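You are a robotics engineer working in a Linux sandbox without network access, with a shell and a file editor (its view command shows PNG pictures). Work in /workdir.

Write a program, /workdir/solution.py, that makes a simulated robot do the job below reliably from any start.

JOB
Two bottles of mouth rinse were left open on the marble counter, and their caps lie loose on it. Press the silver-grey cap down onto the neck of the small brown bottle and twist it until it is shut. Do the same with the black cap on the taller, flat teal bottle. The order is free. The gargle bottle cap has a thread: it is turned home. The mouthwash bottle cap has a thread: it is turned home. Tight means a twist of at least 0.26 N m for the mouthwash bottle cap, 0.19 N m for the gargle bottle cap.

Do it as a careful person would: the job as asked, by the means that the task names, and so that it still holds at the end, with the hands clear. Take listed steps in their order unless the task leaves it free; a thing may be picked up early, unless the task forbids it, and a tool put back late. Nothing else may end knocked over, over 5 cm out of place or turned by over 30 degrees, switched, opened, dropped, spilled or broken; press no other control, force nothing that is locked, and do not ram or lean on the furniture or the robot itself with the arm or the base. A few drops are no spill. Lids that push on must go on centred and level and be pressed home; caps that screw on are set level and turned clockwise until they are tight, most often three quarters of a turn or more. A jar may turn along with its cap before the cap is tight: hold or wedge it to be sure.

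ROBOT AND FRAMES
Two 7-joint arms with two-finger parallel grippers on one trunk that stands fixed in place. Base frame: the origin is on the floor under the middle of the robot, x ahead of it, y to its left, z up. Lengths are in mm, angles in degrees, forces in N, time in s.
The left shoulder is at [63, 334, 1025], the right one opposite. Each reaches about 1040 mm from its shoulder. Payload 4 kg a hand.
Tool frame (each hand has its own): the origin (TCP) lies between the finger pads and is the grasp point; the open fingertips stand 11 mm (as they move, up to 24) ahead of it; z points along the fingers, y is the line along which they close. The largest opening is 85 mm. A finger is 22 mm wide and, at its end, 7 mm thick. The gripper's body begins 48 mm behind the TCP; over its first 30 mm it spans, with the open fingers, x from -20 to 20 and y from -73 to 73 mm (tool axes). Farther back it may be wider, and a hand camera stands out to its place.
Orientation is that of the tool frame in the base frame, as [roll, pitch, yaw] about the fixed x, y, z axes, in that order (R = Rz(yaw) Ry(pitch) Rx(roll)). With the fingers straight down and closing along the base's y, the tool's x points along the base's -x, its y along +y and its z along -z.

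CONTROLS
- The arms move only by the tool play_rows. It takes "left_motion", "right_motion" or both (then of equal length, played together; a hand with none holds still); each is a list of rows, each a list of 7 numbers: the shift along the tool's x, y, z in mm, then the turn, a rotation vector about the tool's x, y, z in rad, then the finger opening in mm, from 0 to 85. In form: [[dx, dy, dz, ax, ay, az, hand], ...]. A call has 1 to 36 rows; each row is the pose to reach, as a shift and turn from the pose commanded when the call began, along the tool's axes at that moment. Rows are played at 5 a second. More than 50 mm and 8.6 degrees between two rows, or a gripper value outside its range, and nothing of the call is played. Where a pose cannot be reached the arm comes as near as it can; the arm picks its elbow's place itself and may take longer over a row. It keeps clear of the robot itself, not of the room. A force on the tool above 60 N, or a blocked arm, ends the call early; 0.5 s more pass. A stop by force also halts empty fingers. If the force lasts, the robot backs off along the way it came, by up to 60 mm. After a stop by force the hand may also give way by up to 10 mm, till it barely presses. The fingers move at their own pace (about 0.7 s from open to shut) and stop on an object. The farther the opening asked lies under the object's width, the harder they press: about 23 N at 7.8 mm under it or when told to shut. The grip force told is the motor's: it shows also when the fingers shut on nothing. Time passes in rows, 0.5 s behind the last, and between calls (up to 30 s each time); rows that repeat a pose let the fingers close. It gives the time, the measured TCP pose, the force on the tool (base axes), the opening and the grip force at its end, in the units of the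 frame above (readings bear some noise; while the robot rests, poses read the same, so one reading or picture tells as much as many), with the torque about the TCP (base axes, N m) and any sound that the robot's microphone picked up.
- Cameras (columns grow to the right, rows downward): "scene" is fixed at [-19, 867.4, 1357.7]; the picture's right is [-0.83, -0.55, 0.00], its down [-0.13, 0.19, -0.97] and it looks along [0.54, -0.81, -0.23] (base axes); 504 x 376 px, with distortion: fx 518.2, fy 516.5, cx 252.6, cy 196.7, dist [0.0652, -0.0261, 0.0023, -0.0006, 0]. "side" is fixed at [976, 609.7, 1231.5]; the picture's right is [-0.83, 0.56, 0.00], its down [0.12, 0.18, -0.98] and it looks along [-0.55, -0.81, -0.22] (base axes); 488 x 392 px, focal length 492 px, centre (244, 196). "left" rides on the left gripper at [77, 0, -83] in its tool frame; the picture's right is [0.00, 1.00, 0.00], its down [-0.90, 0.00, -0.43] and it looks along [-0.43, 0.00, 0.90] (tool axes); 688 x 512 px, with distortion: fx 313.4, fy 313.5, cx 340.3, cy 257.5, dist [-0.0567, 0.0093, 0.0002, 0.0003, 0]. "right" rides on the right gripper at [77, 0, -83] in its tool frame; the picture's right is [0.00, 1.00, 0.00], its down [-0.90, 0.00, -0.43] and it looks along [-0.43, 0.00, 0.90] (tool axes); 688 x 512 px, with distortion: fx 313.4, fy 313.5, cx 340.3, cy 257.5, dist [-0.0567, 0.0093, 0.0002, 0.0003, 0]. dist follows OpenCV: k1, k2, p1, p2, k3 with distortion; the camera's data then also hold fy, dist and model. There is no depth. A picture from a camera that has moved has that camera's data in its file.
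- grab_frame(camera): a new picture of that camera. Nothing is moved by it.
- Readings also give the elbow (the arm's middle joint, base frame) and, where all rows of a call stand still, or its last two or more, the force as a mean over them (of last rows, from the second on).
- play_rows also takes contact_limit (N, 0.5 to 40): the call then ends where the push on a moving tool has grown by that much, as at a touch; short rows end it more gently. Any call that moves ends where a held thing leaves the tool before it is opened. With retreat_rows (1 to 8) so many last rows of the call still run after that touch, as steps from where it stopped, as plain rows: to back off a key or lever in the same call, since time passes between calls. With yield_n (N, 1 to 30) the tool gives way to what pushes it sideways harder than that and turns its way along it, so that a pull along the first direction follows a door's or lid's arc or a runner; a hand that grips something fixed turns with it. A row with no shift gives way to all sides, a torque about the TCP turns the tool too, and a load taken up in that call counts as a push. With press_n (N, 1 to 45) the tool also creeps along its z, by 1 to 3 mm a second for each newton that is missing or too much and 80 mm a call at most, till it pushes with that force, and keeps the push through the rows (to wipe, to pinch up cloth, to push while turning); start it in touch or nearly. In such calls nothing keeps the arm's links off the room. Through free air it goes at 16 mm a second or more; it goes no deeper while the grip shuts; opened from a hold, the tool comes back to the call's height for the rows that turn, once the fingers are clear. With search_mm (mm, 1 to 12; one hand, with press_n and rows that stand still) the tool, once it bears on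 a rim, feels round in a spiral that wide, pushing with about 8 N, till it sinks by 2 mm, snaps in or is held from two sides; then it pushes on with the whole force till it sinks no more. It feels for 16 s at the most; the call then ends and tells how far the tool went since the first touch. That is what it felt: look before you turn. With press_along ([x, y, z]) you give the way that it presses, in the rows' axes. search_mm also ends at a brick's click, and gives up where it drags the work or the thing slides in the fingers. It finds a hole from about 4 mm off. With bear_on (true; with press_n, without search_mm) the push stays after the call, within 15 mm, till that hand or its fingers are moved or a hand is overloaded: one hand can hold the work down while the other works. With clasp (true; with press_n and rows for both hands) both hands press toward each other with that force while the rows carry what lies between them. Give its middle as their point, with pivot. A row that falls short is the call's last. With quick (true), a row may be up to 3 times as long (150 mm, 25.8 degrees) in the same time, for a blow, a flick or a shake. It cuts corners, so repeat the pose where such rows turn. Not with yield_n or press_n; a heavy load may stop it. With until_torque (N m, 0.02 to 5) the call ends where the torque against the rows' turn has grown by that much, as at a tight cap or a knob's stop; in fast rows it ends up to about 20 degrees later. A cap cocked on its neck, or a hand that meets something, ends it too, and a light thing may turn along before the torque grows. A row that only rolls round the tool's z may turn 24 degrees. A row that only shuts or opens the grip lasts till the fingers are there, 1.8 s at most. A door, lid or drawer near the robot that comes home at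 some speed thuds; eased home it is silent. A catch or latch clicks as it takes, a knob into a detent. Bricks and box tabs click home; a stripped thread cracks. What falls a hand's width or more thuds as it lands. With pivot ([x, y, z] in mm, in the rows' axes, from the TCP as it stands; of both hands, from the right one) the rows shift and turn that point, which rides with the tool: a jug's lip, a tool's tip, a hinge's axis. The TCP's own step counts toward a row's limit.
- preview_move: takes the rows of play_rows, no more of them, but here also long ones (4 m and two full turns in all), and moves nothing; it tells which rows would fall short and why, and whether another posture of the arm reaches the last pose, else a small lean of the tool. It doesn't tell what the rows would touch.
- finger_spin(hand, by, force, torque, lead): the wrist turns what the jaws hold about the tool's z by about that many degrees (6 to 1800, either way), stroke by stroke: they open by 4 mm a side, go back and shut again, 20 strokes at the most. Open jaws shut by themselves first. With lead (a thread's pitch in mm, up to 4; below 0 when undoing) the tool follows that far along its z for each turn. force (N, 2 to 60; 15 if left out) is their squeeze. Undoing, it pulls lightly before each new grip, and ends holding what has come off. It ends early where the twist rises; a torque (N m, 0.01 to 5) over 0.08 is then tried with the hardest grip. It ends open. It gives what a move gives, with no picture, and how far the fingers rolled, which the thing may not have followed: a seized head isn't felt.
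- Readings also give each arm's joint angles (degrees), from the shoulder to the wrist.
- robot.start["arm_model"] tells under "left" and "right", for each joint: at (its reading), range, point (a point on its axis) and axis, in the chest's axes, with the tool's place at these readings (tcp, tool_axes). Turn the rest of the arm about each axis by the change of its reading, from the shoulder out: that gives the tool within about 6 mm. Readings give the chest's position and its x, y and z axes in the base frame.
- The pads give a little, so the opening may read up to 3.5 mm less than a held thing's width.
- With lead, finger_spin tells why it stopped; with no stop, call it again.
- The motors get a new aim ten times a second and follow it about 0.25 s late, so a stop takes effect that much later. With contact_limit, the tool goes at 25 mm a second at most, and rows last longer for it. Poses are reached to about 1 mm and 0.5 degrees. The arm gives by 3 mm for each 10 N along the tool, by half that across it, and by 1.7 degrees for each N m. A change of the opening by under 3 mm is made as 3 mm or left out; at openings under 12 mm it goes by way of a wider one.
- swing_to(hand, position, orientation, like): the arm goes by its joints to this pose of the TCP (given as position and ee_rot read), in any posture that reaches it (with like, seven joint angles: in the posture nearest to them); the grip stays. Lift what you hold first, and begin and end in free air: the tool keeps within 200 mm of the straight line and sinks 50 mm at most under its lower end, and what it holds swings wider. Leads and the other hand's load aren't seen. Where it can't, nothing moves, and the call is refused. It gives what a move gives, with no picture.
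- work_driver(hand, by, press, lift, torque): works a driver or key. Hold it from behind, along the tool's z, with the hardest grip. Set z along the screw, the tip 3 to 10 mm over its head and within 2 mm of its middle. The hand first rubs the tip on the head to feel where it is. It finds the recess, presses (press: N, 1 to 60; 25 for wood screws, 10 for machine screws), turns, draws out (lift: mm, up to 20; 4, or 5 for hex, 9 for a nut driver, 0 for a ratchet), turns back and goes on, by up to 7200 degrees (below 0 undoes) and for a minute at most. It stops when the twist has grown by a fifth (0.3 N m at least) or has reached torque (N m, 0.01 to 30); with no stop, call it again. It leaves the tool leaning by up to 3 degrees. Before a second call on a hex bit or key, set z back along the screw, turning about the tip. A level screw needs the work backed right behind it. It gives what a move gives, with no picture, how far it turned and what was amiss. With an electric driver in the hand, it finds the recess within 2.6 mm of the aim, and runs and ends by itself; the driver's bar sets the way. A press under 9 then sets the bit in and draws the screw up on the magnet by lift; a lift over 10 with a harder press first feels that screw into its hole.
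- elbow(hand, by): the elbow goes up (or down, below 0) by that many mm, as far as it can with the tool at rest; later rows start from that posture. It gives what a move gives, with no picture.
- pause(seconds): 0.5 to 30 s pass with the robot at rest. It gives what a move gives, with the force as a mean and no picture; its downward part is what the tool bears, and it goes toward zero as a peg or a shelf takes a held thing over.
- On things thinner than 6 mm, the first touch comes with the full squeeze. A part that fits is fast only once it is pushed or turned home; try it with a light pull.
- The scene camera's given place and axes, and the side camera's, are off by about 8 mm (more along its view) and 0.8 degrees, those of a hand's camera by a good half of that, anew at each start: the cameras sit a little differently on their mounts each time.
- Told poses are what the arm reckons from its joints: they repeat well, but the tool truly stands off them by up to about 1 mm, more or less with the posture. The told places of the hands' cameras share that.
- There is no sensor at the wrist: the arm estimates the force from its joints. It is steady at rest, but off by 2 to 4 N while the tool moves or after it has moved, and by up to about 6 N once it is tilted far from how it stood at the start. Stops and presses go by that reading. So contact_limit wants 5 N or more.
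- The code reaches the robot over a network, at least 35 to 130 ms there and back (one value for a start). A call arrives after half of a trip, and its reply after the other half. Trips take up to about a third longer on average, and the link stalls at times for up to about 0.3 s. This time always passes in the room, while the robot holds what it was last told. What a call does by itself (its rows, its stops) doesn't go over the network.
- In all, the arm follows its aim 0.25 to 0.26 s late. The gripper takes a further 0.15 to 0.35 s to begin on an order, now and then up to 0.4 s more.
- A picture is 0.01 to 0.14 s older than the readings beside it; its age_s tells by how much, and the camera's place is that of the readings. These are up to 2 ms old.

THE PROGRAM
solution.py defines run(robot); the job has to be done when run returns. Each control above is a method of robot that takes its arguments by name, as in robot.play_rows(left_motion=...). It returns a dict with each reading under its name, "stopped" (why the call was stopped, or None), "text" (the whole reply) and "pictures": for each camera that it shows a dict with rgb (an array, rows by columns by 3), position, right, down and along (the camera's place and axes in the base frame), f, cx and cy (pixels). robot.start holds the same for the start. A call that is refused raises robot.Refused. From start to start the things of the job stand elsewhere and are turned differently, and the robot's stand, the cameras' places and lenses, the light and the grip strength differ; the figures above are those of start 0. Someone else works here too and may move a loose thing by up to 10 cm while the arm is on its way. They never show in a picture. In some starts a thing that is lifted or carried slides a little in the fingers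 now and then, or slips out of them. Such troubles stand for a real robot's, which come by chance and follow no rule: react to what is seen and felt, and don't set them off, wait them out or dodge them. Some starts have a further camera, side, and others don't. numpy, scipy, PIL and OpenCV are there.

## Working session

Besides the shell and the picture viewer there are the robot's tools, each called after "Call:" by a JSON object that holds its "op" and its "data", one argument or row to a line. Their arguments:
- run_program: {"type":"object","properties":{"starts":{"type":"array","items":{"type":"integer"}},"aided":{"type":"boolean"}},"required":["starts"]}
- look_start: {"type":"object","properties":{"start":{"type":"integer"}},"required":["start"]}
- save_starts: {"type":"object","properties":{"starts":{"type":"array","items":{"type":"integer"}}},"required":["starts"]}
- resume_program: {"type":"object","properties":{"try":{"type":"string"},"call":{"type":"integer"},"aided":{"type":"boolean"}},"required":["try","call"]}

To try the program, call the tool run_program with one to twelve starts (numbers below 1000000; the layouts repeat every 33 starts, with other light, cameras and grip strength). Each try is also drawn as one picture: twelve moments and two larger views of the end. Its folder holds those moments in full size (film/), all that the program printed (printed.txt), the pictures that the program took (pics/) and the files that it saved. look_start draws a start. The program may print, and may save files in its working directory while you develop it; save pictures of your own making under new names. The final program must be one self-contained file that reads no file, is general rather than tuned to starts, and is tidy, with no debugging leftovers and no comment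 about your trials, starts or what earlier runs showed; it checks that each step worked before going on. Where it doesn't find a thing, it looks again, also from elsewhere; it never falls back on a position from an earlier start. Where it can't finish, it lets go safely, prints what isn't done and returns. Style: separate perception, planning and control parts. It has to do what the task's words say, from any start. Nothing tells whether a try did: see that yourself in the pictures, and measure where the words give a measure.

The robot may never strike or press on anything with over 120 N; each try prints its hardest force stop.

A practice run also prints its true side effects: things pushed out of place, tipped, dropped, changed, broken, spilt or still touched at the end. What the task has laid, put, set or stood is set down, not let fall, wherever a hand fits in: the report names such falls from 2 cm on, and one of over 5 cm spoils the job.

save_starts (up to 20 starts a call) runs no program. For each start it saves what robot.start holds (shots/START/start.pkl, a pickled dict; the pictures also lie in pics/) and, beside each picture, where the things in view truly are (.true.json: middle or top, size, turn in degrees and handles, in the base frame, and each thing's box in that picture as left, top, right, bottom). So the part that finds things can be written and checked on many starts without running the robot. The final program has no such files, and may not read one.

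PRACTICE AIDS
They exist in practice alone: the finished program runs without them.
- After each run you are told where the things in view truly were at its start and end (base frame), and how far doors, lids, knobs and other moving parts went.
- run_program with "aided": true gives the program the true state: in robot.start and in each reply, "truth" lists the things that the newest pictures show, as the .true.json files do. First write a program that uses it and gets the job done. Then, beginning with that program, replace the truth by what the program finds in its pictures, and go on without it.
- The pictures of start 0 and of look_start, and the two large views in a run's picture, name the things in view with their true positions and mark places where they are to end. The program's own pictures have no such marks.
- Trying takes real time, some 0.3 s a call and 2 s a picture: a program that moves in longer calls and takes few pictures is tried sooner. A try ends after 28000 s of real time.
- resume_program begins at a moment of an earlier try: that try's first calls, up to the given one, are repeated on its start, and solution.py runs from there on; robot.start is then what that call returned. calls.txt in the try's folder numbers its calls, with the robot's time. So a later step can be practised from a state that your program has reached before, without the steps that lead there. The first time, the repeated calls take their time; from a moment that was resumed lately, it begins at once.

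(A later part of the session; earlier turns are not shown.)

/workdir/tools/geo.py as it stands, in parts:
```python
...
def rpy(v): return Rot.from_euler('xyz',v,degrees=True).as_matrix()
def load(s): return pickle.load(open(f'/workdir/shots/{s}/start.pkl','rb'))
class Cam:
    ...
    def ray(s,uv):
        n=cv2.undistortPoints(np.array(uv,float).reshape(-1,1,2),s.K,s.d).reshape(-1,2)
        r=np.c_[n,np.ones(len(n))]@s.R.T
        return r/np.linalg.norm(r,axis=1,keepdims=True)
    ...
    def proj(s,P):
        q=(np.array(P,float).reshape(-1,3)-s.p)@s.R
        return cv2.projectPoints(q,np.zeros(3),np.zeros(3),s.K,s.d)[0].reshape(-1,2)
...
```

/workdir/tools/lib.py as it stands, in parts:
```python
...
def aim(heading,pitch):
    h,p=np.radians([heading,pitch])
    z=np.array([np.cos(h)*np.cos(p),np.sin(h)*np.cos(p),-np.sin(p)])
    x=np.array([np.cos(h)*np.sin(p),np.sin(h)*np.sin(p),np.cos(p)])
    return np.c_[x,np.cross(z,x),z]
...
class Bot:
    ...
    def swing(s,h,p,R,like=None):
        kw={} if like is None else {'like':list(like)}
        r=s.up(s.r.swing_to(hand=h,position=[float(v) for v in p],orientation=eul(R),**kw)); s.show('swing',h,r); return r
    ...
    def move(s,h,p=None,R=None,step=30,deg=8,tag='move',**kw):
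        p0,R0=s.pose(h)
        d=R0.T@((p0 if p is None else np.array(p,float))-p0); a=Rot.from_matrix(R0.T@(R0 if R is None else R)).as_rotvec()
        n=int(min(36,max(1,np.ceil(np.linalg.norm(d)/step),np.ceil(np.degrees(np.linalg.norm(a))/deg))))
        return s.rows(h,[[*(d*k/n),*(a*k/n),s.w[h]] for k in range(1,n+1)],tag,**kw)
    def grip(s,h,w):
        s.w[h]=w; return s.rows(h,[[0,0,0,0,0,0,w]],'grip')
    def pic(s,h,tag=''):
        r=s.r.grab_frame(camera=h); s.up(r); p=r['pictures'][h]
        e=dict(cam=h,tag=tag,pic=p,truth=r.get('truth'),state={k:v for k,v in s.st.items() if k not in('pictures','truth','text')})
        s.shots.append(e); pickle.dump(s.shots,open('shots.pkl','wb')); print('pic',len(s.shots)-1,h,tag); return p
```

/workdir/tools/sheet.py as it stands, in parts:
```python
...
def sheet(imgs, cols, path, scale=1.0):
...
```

Call:
{"op": "run_program", "data": {
  "starts": [0],
  "aided": true
}}

```text
start 0: the program ran to its end; ended at 71 s after 39 calls; force stops 0; side effects: none; picture: runs/003_start0/film.png
truly, at the start (base frame, mm): gargle bottle middle [781.0, 68.0, 904.0], turned 112.0 degrees; mouthwash bottle middle [781.0, -56.0, 945.0], turned -97.0 degrees
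truly, at the end (base frame, mm): gargle bottle middle [759.0, 15.0, 904.0], turned 113.0 degrees; mouthwash bottle middle [781.0, -56.0, 945.0], turned -97.0 degrees; gargle bottle cap middle [710.0, 170.0, 860.0], turned 180.0 degrees; heated roller middle [800.0, 225.0, 881.0], turned 180.0 degrees; mouthwash bottle cap middle [700.0, -170.0, 860.0], turned 180.0 degrees; developer bottle pump middle [745.0, -415.0, 1044.0], slid to -0.0 (shut 0.0, open 12.0); face towel middle [762.0, 403.0, 853.0], its own corners [[663.0, 506.0, 853.0], [657.0, 309.0, 853.0], [856.0, 302.0, 853.0], [862.0, 500.0, 853.0]], 100% lying open; developer bottle middle [750.0, -415.0, 934.0], turned -90.0 degrees; roller case button middle [942.0, 115.0, 892.0], slid to -0.0 (shut 0.0, open 2.0); straightener arm middle [866.0, -265.0, 897.0], turned to 9.0 degrees (shut 0.0, open 9.0); nail care drawer middle [798.0, -10.0, 698.0], slid to 0.0 (shut 0.0, open 320.0); hair straightener middle [873.0, -265.0, 861.0], turned -90.0 degrees
truly, parts that move: developer bottle pump slides from 0 (shut) to 12 (open) mm: -0 at the start, -0 to -0 on the way, -0 at the end; straightener arm turns from 0 (shut) to 9 (open) degrees: 9 at the start, 9 to 9 on the way, 9 at the end; roller case button slides from 0 (shut) to 2 (open) mm: -0 at the start, -0 to -0 on the way, -0 at the end; wax warmer dial turns from 0 (shut) to 180 (open) degrees: 0 at the start, 0 to 0 on the way, 0 at the end; roller case lid turns from 0 (shut) to 100 (open) degrees: -0 at the start, -0 to -0 on the way, -0 at the end; nail care drawer slides from 0 (shut) to 320 (open) mm: 0 at the start, 0 to 0 on the way, 0 at the end; facial steamer switch turns from -7 (shut) to 7 (open) degrees: -7 at the start, -7 to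 -7 on the way, -7 at the end
68.8, -45.1, 114.8, -24.4, -106.8, 38.6] stop=None
pic 8 left g
[49.5] move left p=[720.8, 68.7, 935.9] rot=[179.0, -79.9, 0.7] F=[-1.0, 2.7, 0.9] M=[-0.04, -0.03, -0.35] w=85.1 g=0.1 j=[5.7, 65.4, -48.5, 106.6, -29.1, -86.6, 45.6] stop=None
pic 9 left g
[51.5] move left p=[681.2, 117.6, 999.5] rot=[-179.5, -60.0, -25.4] F=[1.4, 1.5, 1.9] M=[0.04, 0.26, -0.4] w=85.1 g=0.1 j=[-28.3, 50.1, -70.7, 112.3, -47.4, -37.3, 81.4] stop=None
pic 10 left g
[53.3] move left p=[650.5, -6.3, 1020.3] rot=[118.4, -89.6, 41.4] F=[-2.0, 3.7, 1.3] M=[0.19, 0.1, -0.4] w=85.1 g=0.1 j=[-3.0, 70.1, -65.8, 118.8, -7.3, -89.3, 59.5] stop=None
pic 11 left m
[54.7] move left p=[721.5, -34.8, 1040.3] rot=[-87.9, -89.8, -111.8] F=[-2.8, 2.2, 0.9] M=[-0.03, 0.14, -0.09] w=85.1 g=0.0 j=[-1.8, 69.6, -66.0, 104.1, -8.8, -76.0, 62.4] stop=None
pic 12 left m
[57.5] move left p=[720.7, 3.2, 1099.6] rot=[179.9, -60.2, -45.1] F=[-2.5, 1.5, 1.9] M=[-0.03, -0.17, 0.24] w=85.1 g=0.1 j=[6.1, 30.7, -15.6, 85.9, -63.3, 19.8, 82.3] stop=None
pic 13 left m
[61.2] move left p=[520.4, 100.0, 1051.1] rot=[-40.2, -90.0, -140.1] F=[-1.4, 2.5, 0.5] M=[0.01, -0.04, -0.47] w=85.1 g=0.1 j=[29.7, 43.2, -36.6, 138.3, -54.1, -107.5, 17.5] stop=None
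[62.0] move right p=[501.4, -163.8, 1066.7] rot=[179.7, -72.1, 10.4] F=[-0.5, 0.9, 0.5] M=[-0.17, -0.19, -0.39] w=85.1 g=0.0 j=[-25.5, 32.4, -85.7, 145.2, -52.5, -77.1, 45.8] stop=None
      ['right hand out of reach, approached as far as the arm can: row 1 (row 1: joint 4 at its end (1 is at the shoulder); short by 13.0 mm and 7.0 degrees)']
pic 14 right hand
[65.3] move left p=[559.3, 149.5, 1000.6] rot=[179.9, -0.1, -0.2] F=[-0.6, 0.7, 1.1] M=[-0.18, -0.26, -0.06] w=85.1 g=0.0 j=[-11.7, 51.4, -76.0, 69.5, -130.6, -92.2, 126.4] stop=None
[66.7] grip left p=[559.2, 150.2, 1000.1] rot=[180.0, -0.1, -0.1] F=[-1.9, 0.9, -0.3] M=[-0.2, -0.45, -0.08] w=34.3 g=0.1 j=[-11.6, 51.4, -75.9, 69.5, -130.5, -92.3, 126.3] stop=None
[67.5] move right p=[503.1, -163.2, 1067.6] rot=[179.7, -72.1, 10.5] F=[-0.6, 2.6, -1.7] M=[-0.16, -0.46, -0.62] w=85.1 g=0.1 j=[-25.5, 31.8, -85.0, 144.9, -52.2, -76.2, 45.5] stop=None
      ['right hand out of reach, approached as far as the arm can: row 1 (row 1: joint 4 at its end (1 is at the shoulder); short by 7.0 mm and 7.0 degrees)']
pic 15 right hand
[70.7] move left p=[559.0, 150.0, 1000.5] rot=[179.8, -0.1, 90.2] F=[-0.4, 0.7, 1.1] M=[-0.21, -0.31, -0.2] w=34.3 g=0.0 j=[-7.3, 42.9, -56.9, 69.8, -144.9, -84.4, 45.0] stop=None
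pic 16 right hand
```

```bash
cd /workdir; cut -c1-230 runs/003_start0/printed.txt | head -28; python3 - <<'EOF'
import sys; sys.path.insert(0,'tools')
from geo import *; from sheet import sheet
S=pickle.load(open('runs/003_start0/shots.pkl','rb'))
for i,e in enumerate(S): print(i,[ (t['centre']) for t in e['truth'] if t['name']=='gargle bottle'])
sheet([e['pic']['rgb'][:,:,::-1] for e in S[8:17]],3,'view/a.png')
EOF
```

```text
[8.5] swing left p=[499.9, 200.2, 1129.6] rot=[-179.6, -50.0, -15.4] F=[-2.0, 1.8, 0.9] M=[-0.18, -0.04, -0.14] w=85.1 g=0.0 j=[14.3, -9.8, -2.9, 120.4, 4.2, 19.5, -5.4] stop=None
[16.9] swing right p=[499.6, -199.8, 1130.2] rot=[179.8, -50.1, 15.3] F=[-1.4, 2.1, -0.6] M=[-0.15, -0.31, -0.4] w=85.1 g=0.1 j=[13.4, -10.0, -3.5, 120.5, 3.0, 19.3, -4.4] stop=None
pic 0 left s
pic 1 right s
[20.3] move left p=[599.7, 230.3, 1059.6] rot=[179.7, -45.1, -54.9] F=[-2.3, 2.4, 3.0] M=[-0.12, -0.18, 0.26] w=85.1 g=0.1 j=[19.5, 23.0, 43.0, 98.4, -66.2, 68.6, 103.7] stop=None
pic 2 left s
[23.3] move left p=[600.1, 149.5, 1050.6] rot=[-179.8, -19.9, 20.1] F=[-0.9, 1.3, 1.7] M=[-0.3, -0.12, -0.26] w=85.1 g=0.2 j=[66.5, 47.7, 88.9, 77.1, -45.7, 78.0, -7.0] stop=None
pic 3 left s
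[26.7] move left p=[520.3, 128.8, 1030.2] rot=[178.8, -75.3, -3.6] F=[-2.6, 2.8, 2.4] M=[-0.01, 0.13, -0.36] w=85.1 g=0.0 j=[82.6, 27.8, 47.5, 144.3, -32.5, -51.0, -9.3] stop=None
pic 4 left s
[32.3] move left p=[505.4, 158.7, 1060.0] rot=[-179.4, -72.8, -9.6] F=[-1.7, 0.3, 1.8] M=[0.0, -0.01, -0.04] w=85.1 g=0.1 j=[-19.5, 38.6, -85.5, 145.1, -53.5, -86.6, 47.1] stop=None
      ['left hand out of reach, approached as far as the arm can: row 2 (row 2: joint 4 at its end (1 is at the shoulder); short by 10.0 mm and 1.0 degrees)']
[35.2] move right p=[599.4, -230.8, 1060.0] rot=[-179.6, -44.8, 54.6] F=[0.7, 2.4, -1.0] M=[-0.16, -0.11, -0.29] w=85.1 g=0.2 j=[19.5, 22.8, 42.8, 98.2, -65.7, 68.3, 103.0] stop=None
pic 5 right s
[38.2] move right p=[600.4, -148.7, 1049.7] rot=[-179.8, -20.3, -20.0] F=[-0.9, 1.5, -1.3] M=[-0.21, -0.16, 0.0] w=85.1 g=0.1 j=[66.8, 47.6, 89.0, 77.8, -45.9, 77.3, -6.7] stop=None
pic 6 right s
[41.7] move right p=[519.5, -129.6, 1030.1] rot=[-179.6, -75.1, 4.6] F=[-0.5, 0.3, -1.8] M=[-0.04, -0.36, -0.36] w=85.1 g=0.0 j=[83.6, 27.9, 49.2, 144.6, -31.4, -50.3, -10.0] stop=None
pic 7 right s
[45.7] move right p=[501.9, -164.5, 1067.2] rot=[179.7, -72.2, 10.0] F=[-0.9, 1.0, -1.3] M=[-0.02, -0.32, -0.41] w=85.1 g=0.0 j=[-24.9, 32.4, -85.4, 145.0, -53.1, -77.7, 45.7] stop=None
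      ['right hand out of reach, approached as far as the arm can: row 3 (row 3: joint 4 at its end (1 is at the shoulder); short by 27.0 mm and 3.0 degrees)']
[48.0] move left p=[660.8, 67.2, 949.5] rot=[-111.9, -90.0, -67.9] F=[-0.8, 3.6, 3.1] M=[-0.06, 0.31, -0.55] w=85.1 g=0.0 j=[11.7, 68.8, -45.1, 114.8, -24.4, -106.8, 38.6] stop=None
pic 8 left g
[49.5] move left p=[720.8, 68.7, 935.9] rot=[179.0, -79.9, 0.7] F=[-1.0, 2.7, 0.9] M=[-0.04, -0.03, -0.35] w=85.1 g=0.1 j=[5.7, 65.4, -48.5, 106.6, -29.1, -86.6, 45.6] stop=None
pic 9 left g
[51.5] move left p=[681.2, 117.6, 999.5] rot=[-179.5, -60.0, -25.4] F=[1.4, 1.5, 1.9] M=[0.04, 0.26, -0.4] w=85.1 g=0.1 j=[-28.3, 50.1, -70.7, 112.3, -47.4, -37.3, 81.4] stop=None
pic 10 left g
[53.3] move left p=[650.5, -6.3, 1020.3] rot=[118.4, -89.6, 41.4] F=[-2.0, 3.7, 1.3] M=[0.19, 0.1, -0.4] w=85.1 g=0.1 j=[-3.0, 70.1, -65.8, 118.8, -7.3, -89.3, 59.5] stop=None
pic 11 left m
0 [[781.0, 68.0, 904.0]]
1 [[781.0, 68.0, 904.0]]
2 [[781.0, 68.0, 904.0]]
3 [[781.0, 68.0, 904.0]]
4 [[781.0, 68.0, 904.0]]
5 [[781.0, 68.0, 904.0]]
6 [[781.0, 68.0, 904.0]]
7 [[781.0, 68.0, 904.0]]
8 [[781.0, 68.0, 904.0]]
9 [[759.0, 15.0, 904.0]]
10 [[759.0, 15.0, 904.0]]
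11 [[759.0, 15.0, 904.0]]
12 [[759.0, 15.0, 904.0]]
13 [[759.0, 15.0, 904.0]]
14 [[759.0, 15.0, 904.0]]
15 [[759.0, 15.0, 904.0]]
16 [[759.0, 15.0, 904.0]]
```

View /workdir/view/a.png

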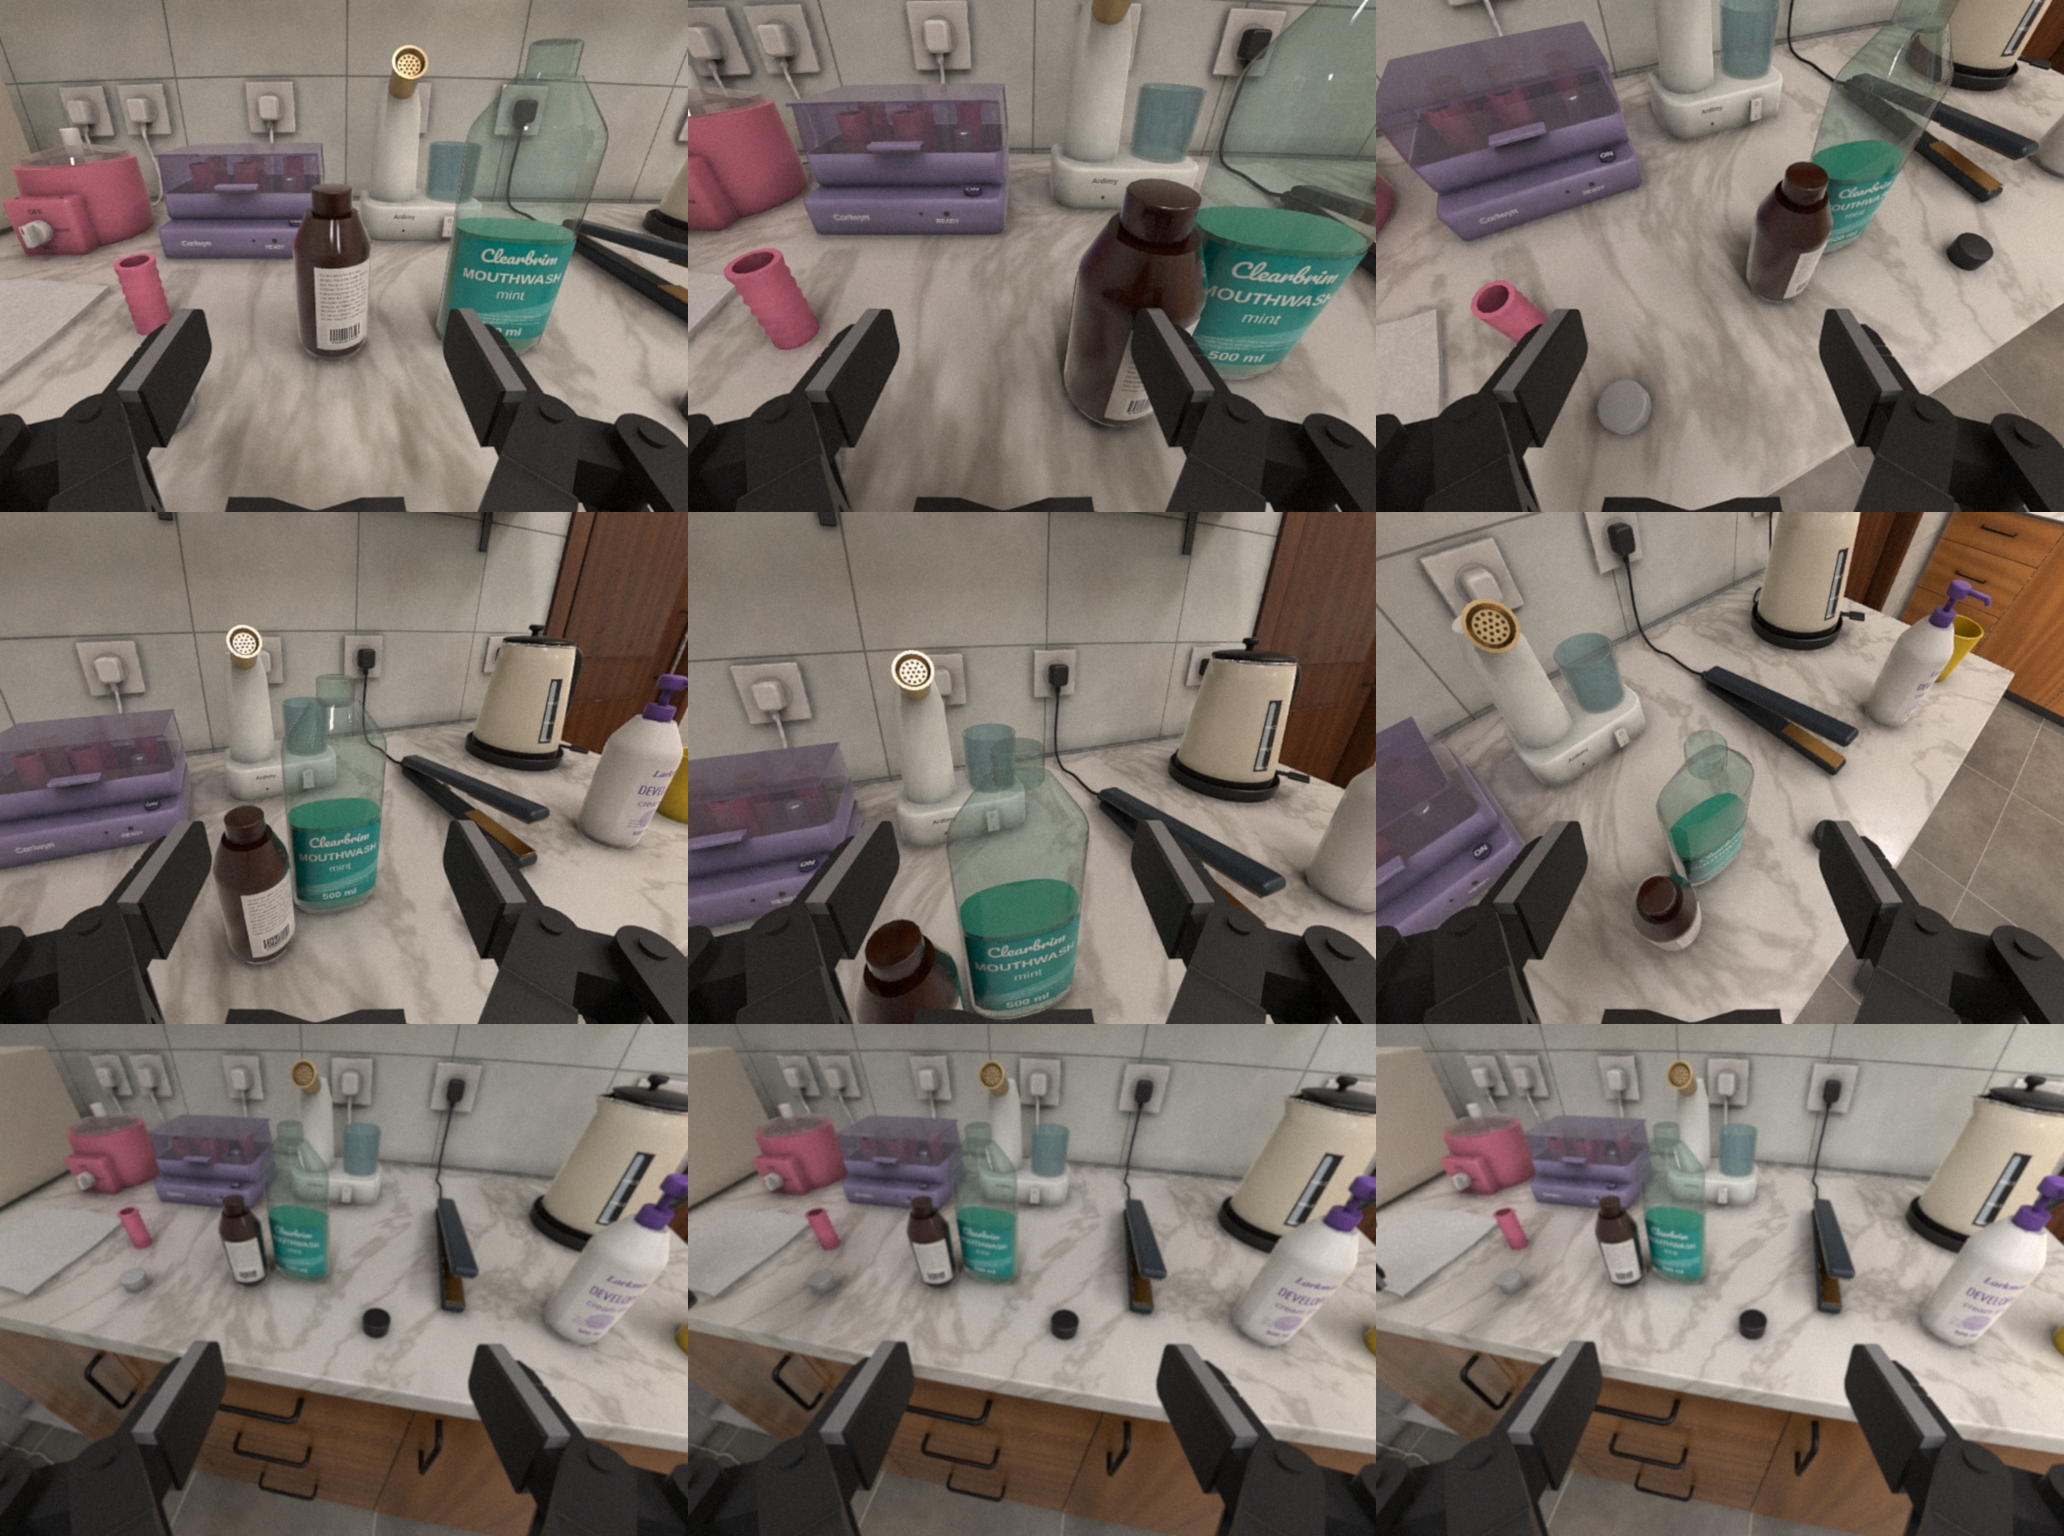

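```bash
cd /workdir
cat > tools/ba.py <<'EOF'
import sys; sys.path.insert(0,'tools')
from geo import *
from scipy.optimize import least_squares
import time, itertools
np.set_printoptions(precision=2,suppress=True,linewidth=160)
S=pickle.load(open(sys.argv[1],'rb'))
idx=[int(a) for a in sys.argv[2].split(',')]
sift=cv2.SIFT_create(2500,contrastThreshold=0.012)
V=[]
for i in idx:
    e=S[i]; c=Cam(e['pic']); g=cv2.cvtColor(c.rgb,cv2.COLOR_RGB2GRAY)
    g=cv2.createCLAHE(2.0,(4,4)).apply(cv2.GaussianBlur(g,(0,0),0.7))
    m=np.full(g.shape,255,np.uint8); m[295:]=0
    k,d=sift.detectAndCompute(g,m)
    uv=np.array([p.pt for p in k]); n=c.ray(uv)@c.R
    V.append((c,n,d,0 if e['cam']=='left' else 1))
def pose(v,x):
    c,_,_,h=v; q=x[6*h:6*h+6]
    return c.p+c.R@q[:3], c.R@Rot.from_rotvec(np.radians(q[3:])).as_matrix()
def epi(a,b,ia,ib,x):
    pa,Ra=pose(V[a],x); pb,Rb=pose(V[b],x)
    ra=V[a][1][ia]@Ra.T; rb=V[b][1][ib]@Rb.T; t=pb-pa; t/=np.linalg.norm(t)
    return 313*np.einsum('ij,ij->i',np.cross(ra,rb),t[None].repeat(len(ra),0))/np.sqrt(np.sum(np.cross(t,ra)**2,1)+np.sum(np.cross(t,rb)**2,1))
P=[]
for a,b in itertools.combinations(range(len(V)),2):
    m=[x[0] for x in cv2.BFMatcher().knnMatch(V[a][2],V[b][2],2) if x[0].distance<0.8*x[1].distance]
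    ia=np.array([x.queryIdx for x in m]);ib=np.array([x.trainIdx for x in m])
    ok=abs(epi(a,b,ia,ib,np.zeros(12)))<12
    P.append((a,b,ia[ok],ib[ok]))
print([(a,b,len(i)) for a,b,i,_ in P])
x=np.zeros(12)
for sc in (4,1,0.4):
    f=lambda x: np.r_[np.concatenate([epi(*p,x) for p in P if len(p[2])]), x/np.array([5,5,5,.5,.5,.5]*2)*0.3]
    r=least_squares(f,x,loss='cauchy',f_scale=sc); x=r.x
print(x, np.median(abs(r.fun)))
print('sd',np.sqrt(np.diag(np.linalg.inv(r.jac.T@r.jac)))*0.4)
np.save('/tmp/x.npy',x)
EOF
python3 tools/ba.py runs/003_start0/shots.pkl 0,1,2,3,4,5,6,7; python3 tools/ba.py runs/003_start0/shots.pkl 0,2,3,4;python3 tools/ba.py runs/003_start0/shots.pkl 8,9,10,11,12,13; python3 tools/ba.py runs/003_start0/shots.pkl 0,1,2,3,4,5,6,7,8,9,10,11,12,13,14
```

```text
[(0, 1, 90), (0, 2, 205), (0, 3, 74), (0, 4, 124), (0, 5, 61), (0, 6, 50), (0, 7, 36), (1, 2, 43), (1, 3, 35), (1, 4, 37), (1, 5, 158), (1, 6, 78), (1, 7, 159), (2, 3, 89), (2, 4, 42), (2, 5, 74), (2, 6, 66), (2, 7, 17), (3, 4, 19), (3, 5, 76), (3, 6, 65), (3, 7, 9), (4, 5, 12), (4, 6, 12), (4, 7, 120), (5, 6, 87), (5, 7, 44), (6, 7, 31)]
[ 3.51  3.06  8.44 -0.22  0.55  0.13 -3.14  1.66 12.49 -0.02  0.06 -0.46] 0.38683197178609435
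sd [0.26 0.22 0.27 0.03 0.03 0.03 0.27 0.22 0.26 0.03 0.03 0.03]
[(0, 1, 205), (0, 2, 74), (0, 3, 124), (1, 2, 89), (1, 3, 42), (2, 3, 19)]
[ 3.21  2.69  7.   -0.27  0.57  0.    0.    0.    0.    0.    0.    0.  ] 0.33102659509094495
sd [0.37 0.32 0.51 0.05 0.05 0.06 6.67 6.67 6.67 0.67 0.67 0.67]
[(0, 1, 165), (0, 2, 42), (0, 3, 57), (0, 4, 43), (0, 5, 23), (1, 2, 86), (1, 3, 47), (1, 4, 19), (1, 5, 17), (2, 3, 54), (2, 4, 25), (2, 5, 44), (3, 4, 164), (3, 5, 58), (4, 5, 81)]
[ 5.36 -0.02  4.25 -0.19  0.72  0.12  0.    0.    0.    0.    0.    0.  ] 0.4757719974480893
sd [0.79 0.77 0.45 0.08 0.06 0.04 6.67 6.67 6.67 0.67 0.67 0.67]
[(0, 1, 90), (0, 2, 205), (0, 3, 74), (0, 4, 124), (0, 5, 61), (0, 6, 50), (0, 7, 36), (0, 8, 28), (0, 9, 23), (0, 10, 108), (0, 11, 28), (0, 12, 28), (0, 13, 60), (0, 14, 26), (1, 2, 43), (1, 3, 35), (1, 4, 37), (1, 5, 158), (1, 6, 78), (1, 7, 159), (1, 8, 18), (1, 9, 23), (1, 10, 25), (1, 11, 26), (1, 12, 21), (1, 13, 40), (1, 14, 179), (2, 3, 89), (2, 4, 42), (2, 5, 74), (2, 6, 66), (2, 7, 17), (2, 8, 30), (2, 9, 25), (2, 10, 121), (2, 11, 9), (2, 12, 3), (2, 13, 38), (2, 14, 18), (3, 4, 19), (3, 5, 76), (3, 6, 65), (3, 7, 9), (3, 8, 3), (3, 9, 6), (3, 10, 38), (3, 11, 0), (3, 12, 0), (3, 13, 1), (3, 14, 5), (4, 5, 12), (4, 6, 12), (4, 7, 120), (4, 8, 129), (4, 9, 58), (4, 10, 59), (4, 11, 92), (4, 12, 79), (4, 13, 30), (4, 14, 88), (5, 6, 87), (5, 7, 44), (5, 8, 17), (5, 9, 9), (5, 10, 22), (5, 11, 13), (5, 12, 4), (5, 13, 17), (5, 14, 40), (6, 7, 31), (6, 8, 9), (6, 9, 4), (6, 10, 16), (6, 11, 5), (6, 12, 1), (6, 13, 14), (6, 14, 25), (7, 8, 66), (7, 9, 35), (7, 10, 19), (7, 11, 64), (7, 12, 71), (7, 13, 31), (7, 14, 363), (8, 9, 165), (8, 10, 42), (8, 11, 57), (8, 12, 43), (8, 13, 23), (8, 14, 57), (9, 10, 86), (9, 11, 47), (9, 12, 19),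 (9, 13, 17), (9, 14, 41), (10, 11, 54), (10, 12, 25), (10, 13, 44), (10, 14, 26), (11, 12, 164), (11, 13, 58), (11, 14, 47), (12, 13, 81), (12, 14, 61), (13, 14, 26)]
[ 3.39  3.23  6.86 -0.19  0.53  0.06 -2.92  1.56 11.55  0.03  0.07 -0.48] 0.4425132164052896
sd [0.17 0.13 0.12 0.02 0.02 0.01 0.19 0.16 0.19 0.02 0.02 0.02]
```

```bash
cd /workdir; python3 - <<'EOF'
import sys; sys.path.insert(0,'tools')
from geo import *; from sheet import sheet
np.set_printoptions(precision=2,suppress=True,linewidth=160)
S=pickle.load(open('runs/003_start0/shots.pkl','rb'))
for e in S:
    h=e['cam'];st=e['state'];R=rpy(st[h+'_ee_rot']); c=Cam(e['pic'])
    print(h,R.T@(c.p-st[h+'_position']),Rot.from_matrix(R.T@c.R).as_euler('xyz',degrees=True),e['pic']['age_s'])
ims=[]
for i in (9,6):
    im=S[i]['pic']['rgb'][290:512,60:640,::-1].astype(np.float32)/255
    ims.append(cv2.resize((im**0.5*255).astype(np.uint8),None,fx=3,fy=3,interpolation=cv2.INTER_CUBIC))
sheet(ims,1,'view/a.png')
EOF
```

```text
left [ 77.67   1.16 -83.24] [-25.58  -0.14  90.05] 0.022
right [ 76.45   0.14 -82.39] [-25.46  -0.13  90.07] 0.041
left [ 77.95   0.79 -82.85] [-25.57  -0.11  89.95] 0.023
left [ 76.88   1.01 -83.95] [-25.43  -0.08  90.04] 0.03
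left [ 77.48   1.07 -83.35] [-25.57  -0.1   90.13] 0.028
right [ 76.67   0.42 -82.13] [-25.37  -0.06  90.1 ] 0.031
right [ 77.65   0.43 -82.48] [-25.69  -0.16  90.08] 0.031
right [ 76.78   0.22 -82.47] [-25.54  -0.01  90.08] 0.027
left [ 78.1    0.91 -82.9 ] [-25.59  -0.02  90.21] 0.046
left [ 77.66   1.32 -83.51] [-25.49  -0.01  90.12] 0.013
left [ 77.42   1.01 -83.12] [-25.53  -0.11  90.06] 0.031
left [ 77.52   1.34 -82.52] [-25.46  -0.08  90.14] 0.042
left [ 77.82   1.26 -82.29] [-25.56   0.02  90.22] 0.042
left [ 78.72   1.33 -82.89] [-25.6   -0.12  90.08] 0.015
right [ 76.76   0.47 -82.81] [-25.47  -0.19  90.11] 0.041
right [ 76.73  -0.16 -82.92] [-25.42  -0.07  90.11] 0.021
right [ 76.75  -0.04 -82.84] [-25.44  -0.09  90.12] 0.042
```

View /workdir/view/a.png

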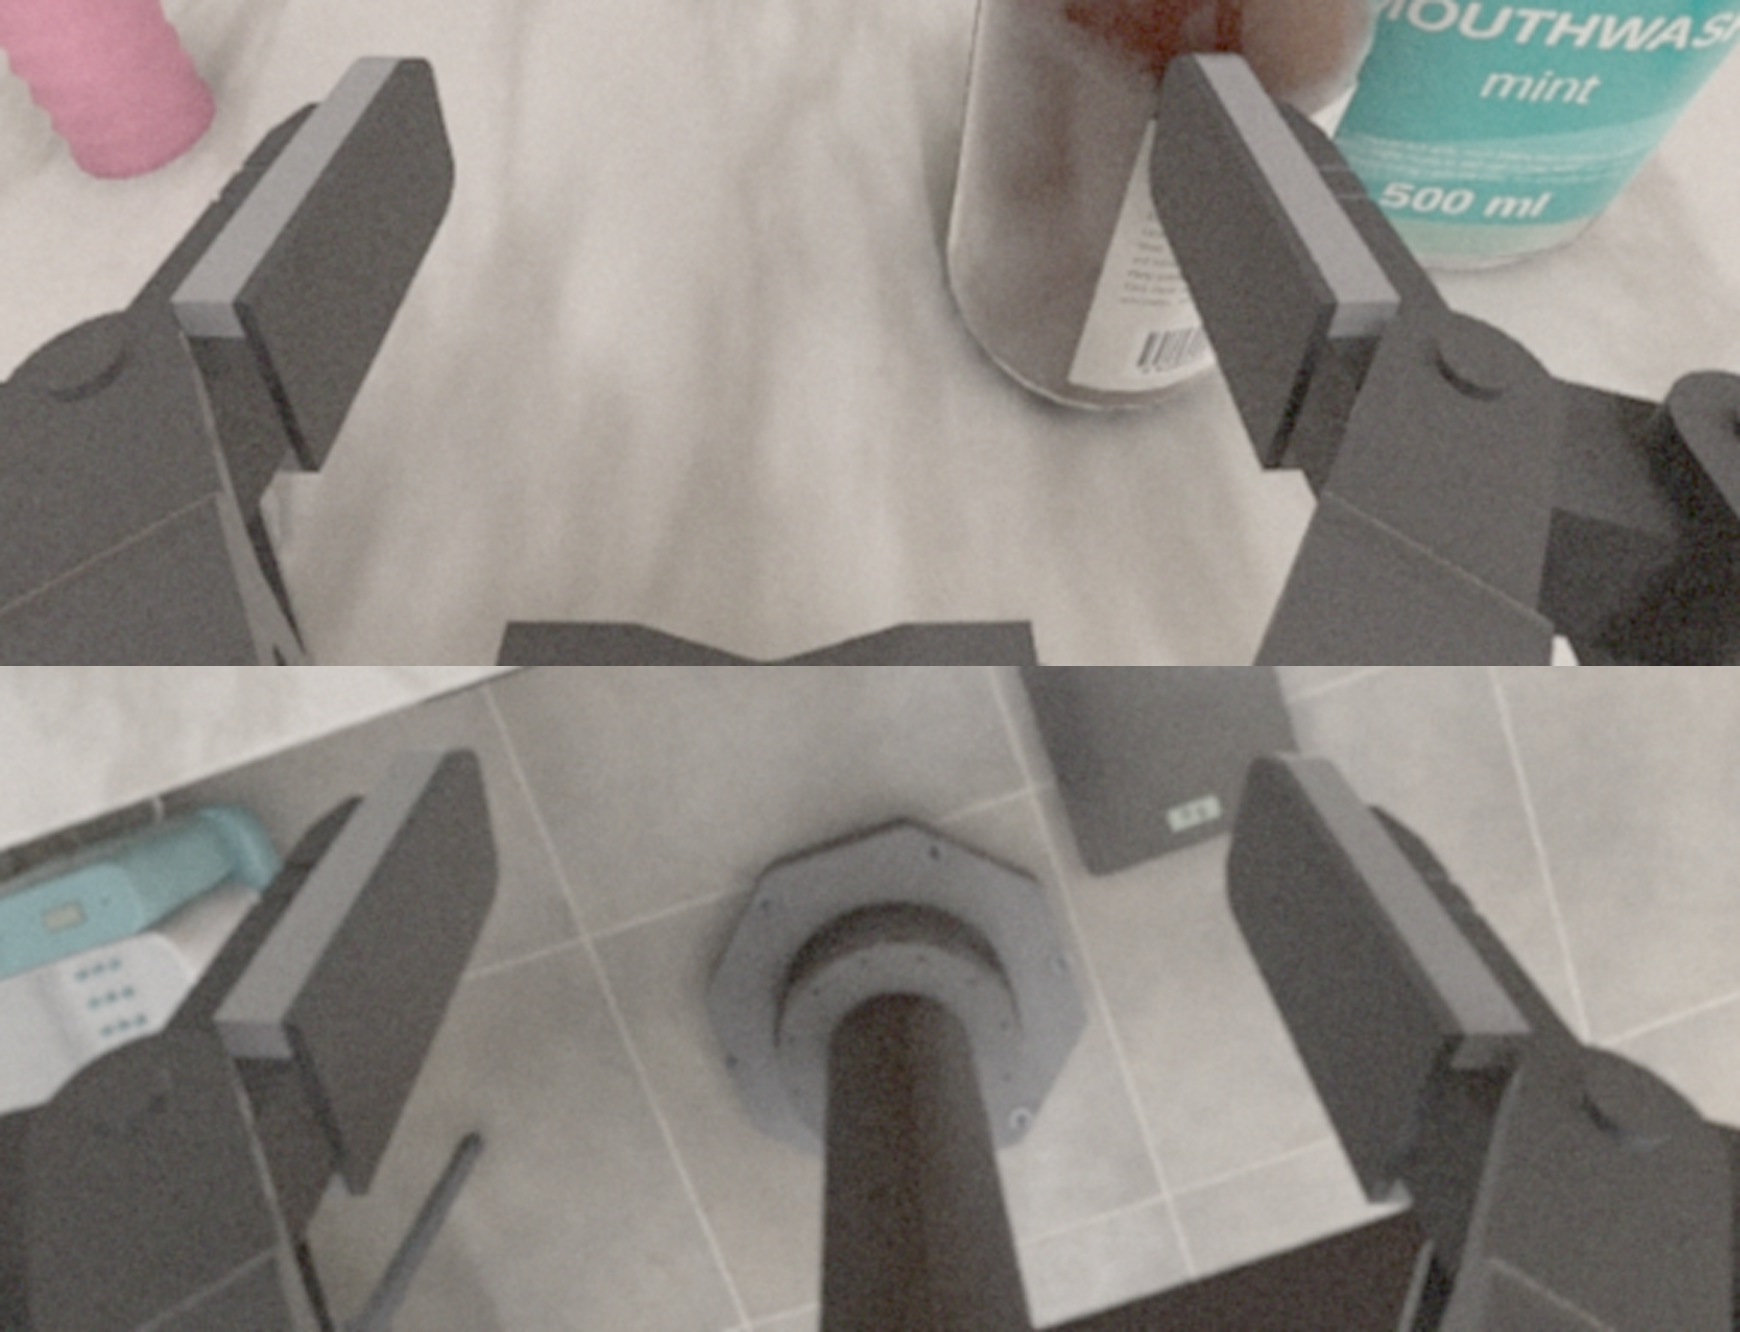

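```bash
cd /workdir; python3 - <<'EOF'
import sys; sys.path.insert(0,'tools')
from geo import *; from sheet import sheet
np.set_printoptions(precision=2,suppress=True,linewidth=160)
S=pickle.load(open('runs/003_start0/shots.pkl','rb'))
x=np.load('/tmp/x.npy')
def cam(i):
    c=Cam(S[i]['pic']); q=x[:6] if S[i]['cam']=='left' else x[6:]
    c.p=c.p+c.R@q[:3]; c.R=c.R@Rot.from_rotvec(np.radians(q[3:])).as_matrix(); return c
def rect(i,cen,z0,z1,w=50,s=5):
    c=cam(i); d=np.array([*cen,0])-c.p; d[2]=0; d/=np.linalg.norm(d); u=np.array([d[1],-d[0],0])
    a=np.arange(-w,w,1/s); z=np.arange(z1,z0,-1/s)
    P=np.array([*cen,0])+a[None,:,None]*u+z[:,None,None]*np.array([0,0,1])
    uv=c.proj(P).reshape(len(z),len(a),2).astype(np.float32)
    im=cv2.remap(c.rgb[:,:,::-1].copy(),uv[...,0],uv[...,1],cv2.INTER_CUBIC)
    im=((im/255.)**0.7*255).astype(np.uint8)
    for zz in range(z0,z1,10):
        r=int((z1-zz)*s); cv2.line(im,(0,r),(60,r),(0,0,255),1); cv2.putText(im,str(zz),(0,r-2),0,0.45,(255,0,0),1)
        for aa in range(-40,41,10): cv2.circle(im,(int((aa+w)*s),r),1,(0,255,255),-1)
    return im
sheet([rect(8,(781,68),845,1065),rect(9,(759,15),845,1065),rect(8,(781,-56),845,1065),rect(12,(781,-56),845,1065)],4,'view/a.png')
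EOF
```

```text
(no output)
```

View /workdir/view/a.png

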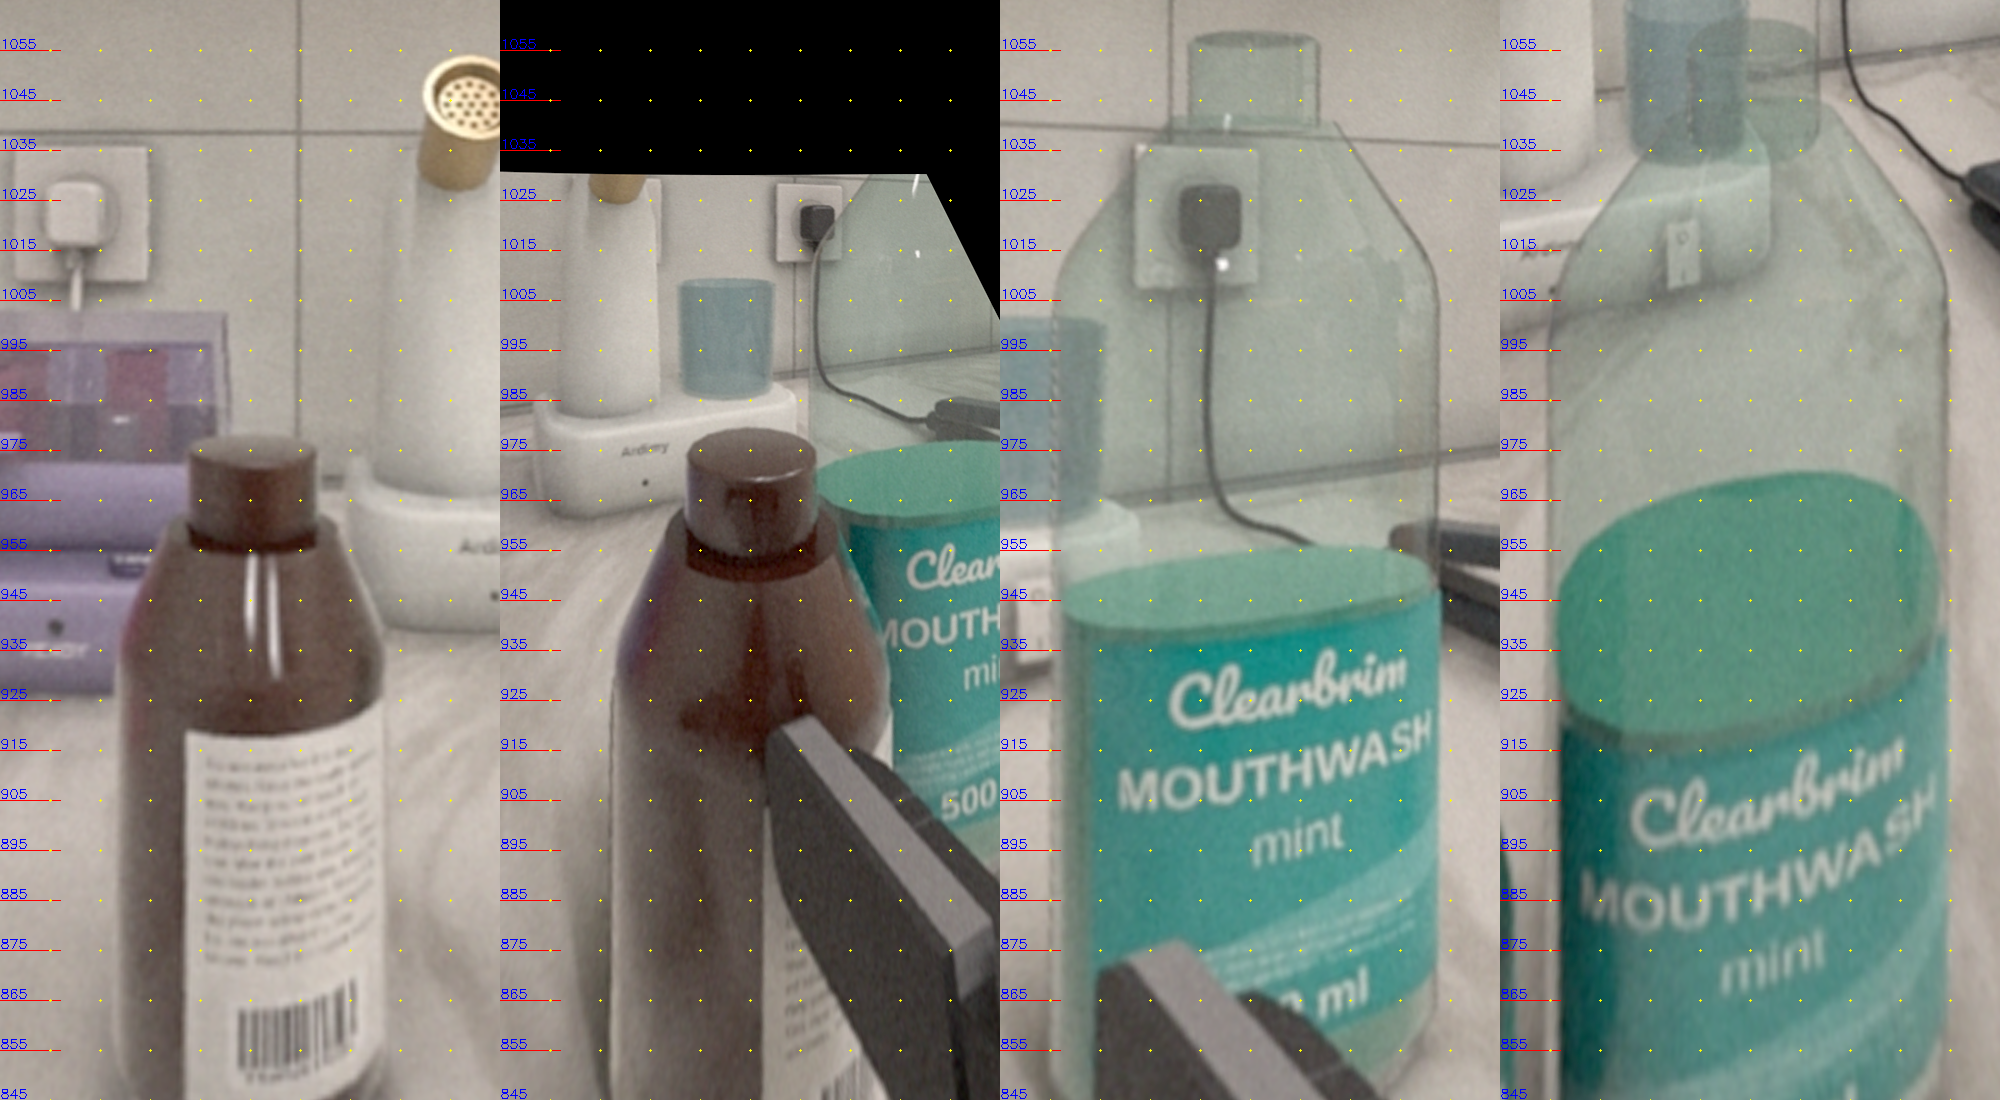

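```bash
cd /workdir
cat > tools/e3.py <<'EOF'
def run(robot):
    b=Bot(robot)
    b.swing('left',[500,200,1130],aim(-15,40),like=[20,10,0,100,0,30,-10])
    b.swing('right',[500,-200,1130],aim(15,40),like=[20,10,0,100,0,30,-10])
    b.pic('left','s');b.pic('right','s')
    T=lambda n: np.array(b.truth[n]['centre'])
    L,H='left','right'
    R=aim(-20,15); z=R[:,2]
    g=T('gargle bottle'); g[2]=973
    b.w[L]=55
    b.move(L,g-90*z+[0,0,15],R); b.pic(L,'pre')
    g=T('gargle bottle'); g[2]=973
    b.move(L,g-55*z,R); b.pic(L,'pre')
    g=T('gargle bottle'); g[2]=973
    b.move(L,g-5*z,R,step=15); b.grip(L,0); b.pic(L,'neck'); print(b.truth['gargle bottle'])
    b.move(L,g-5*z+[0,0,8],R,step=4); b.pic(L,'lift'); print(b.truth['gargle bottle'])
    c=T('gargle bottle cap')
    spot=np.array([c[0]-62,c[1]-120,973])
    R=aim(-30,15); z=R[:,2]
    b.move(L,spot-5*z+[0,0,8],R,step=12); b.pic(L,'carry'); print(b.truth['gargle bottle'])
    b.move(L,spot-5*z,R,step=4); b.grip(L,60); b.pic(L,'set'); print(b.truth['gargle bottle'])
    b.move(L,spot-30*z+[0,0,50],R,step=15)
    b.move(L,[c[0]-30,c[1]+30,1040],aim(0,70))
    g=T('gargle bottle'); g[2]=895
    R=aim(25,0); z=R[:,2]
    b.move(H,g-100*z+[0,0,60],aim(25,15)); b.pic(H,'pre')
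    b.move(H,g-80*z,R); b.pic(H,'pre')
    b.move(H,g-3*z,R,step=15); b.grip(H,0); b.pic(H,'hold'); print(b.truth['gargle bottle'])
    b.move(L,[c[0],c[1],930],aim(30,90)); b.pic(L,'cap'); c=T('gargle bottle cap')
    b.move(L,[c[0],c[1],876],aim(30,90),step=15); b.grip(L,0); b.pic(L,'capgrip');print(b.truth['gargle bottle cap'])
    b.move(L,[c[0],c[1],1012],step=20); b.pic(L,'caplift');print(b.truth['gargle bottle cap'])
    g=T('gargle bottle')
    b.move(L,[g[0],g[1],1010],aim(-65,90),step=20); b.pic(L,'hover'); b.pic(H,'hover'); print(b.truth['gargle bottle cap'],b.truth['gargle bottle'])
    b.pic('scene');b.pic('side')
EOF
cat tools/lib.py tools/e3.py > solution.py
```

```text
(no output)
```

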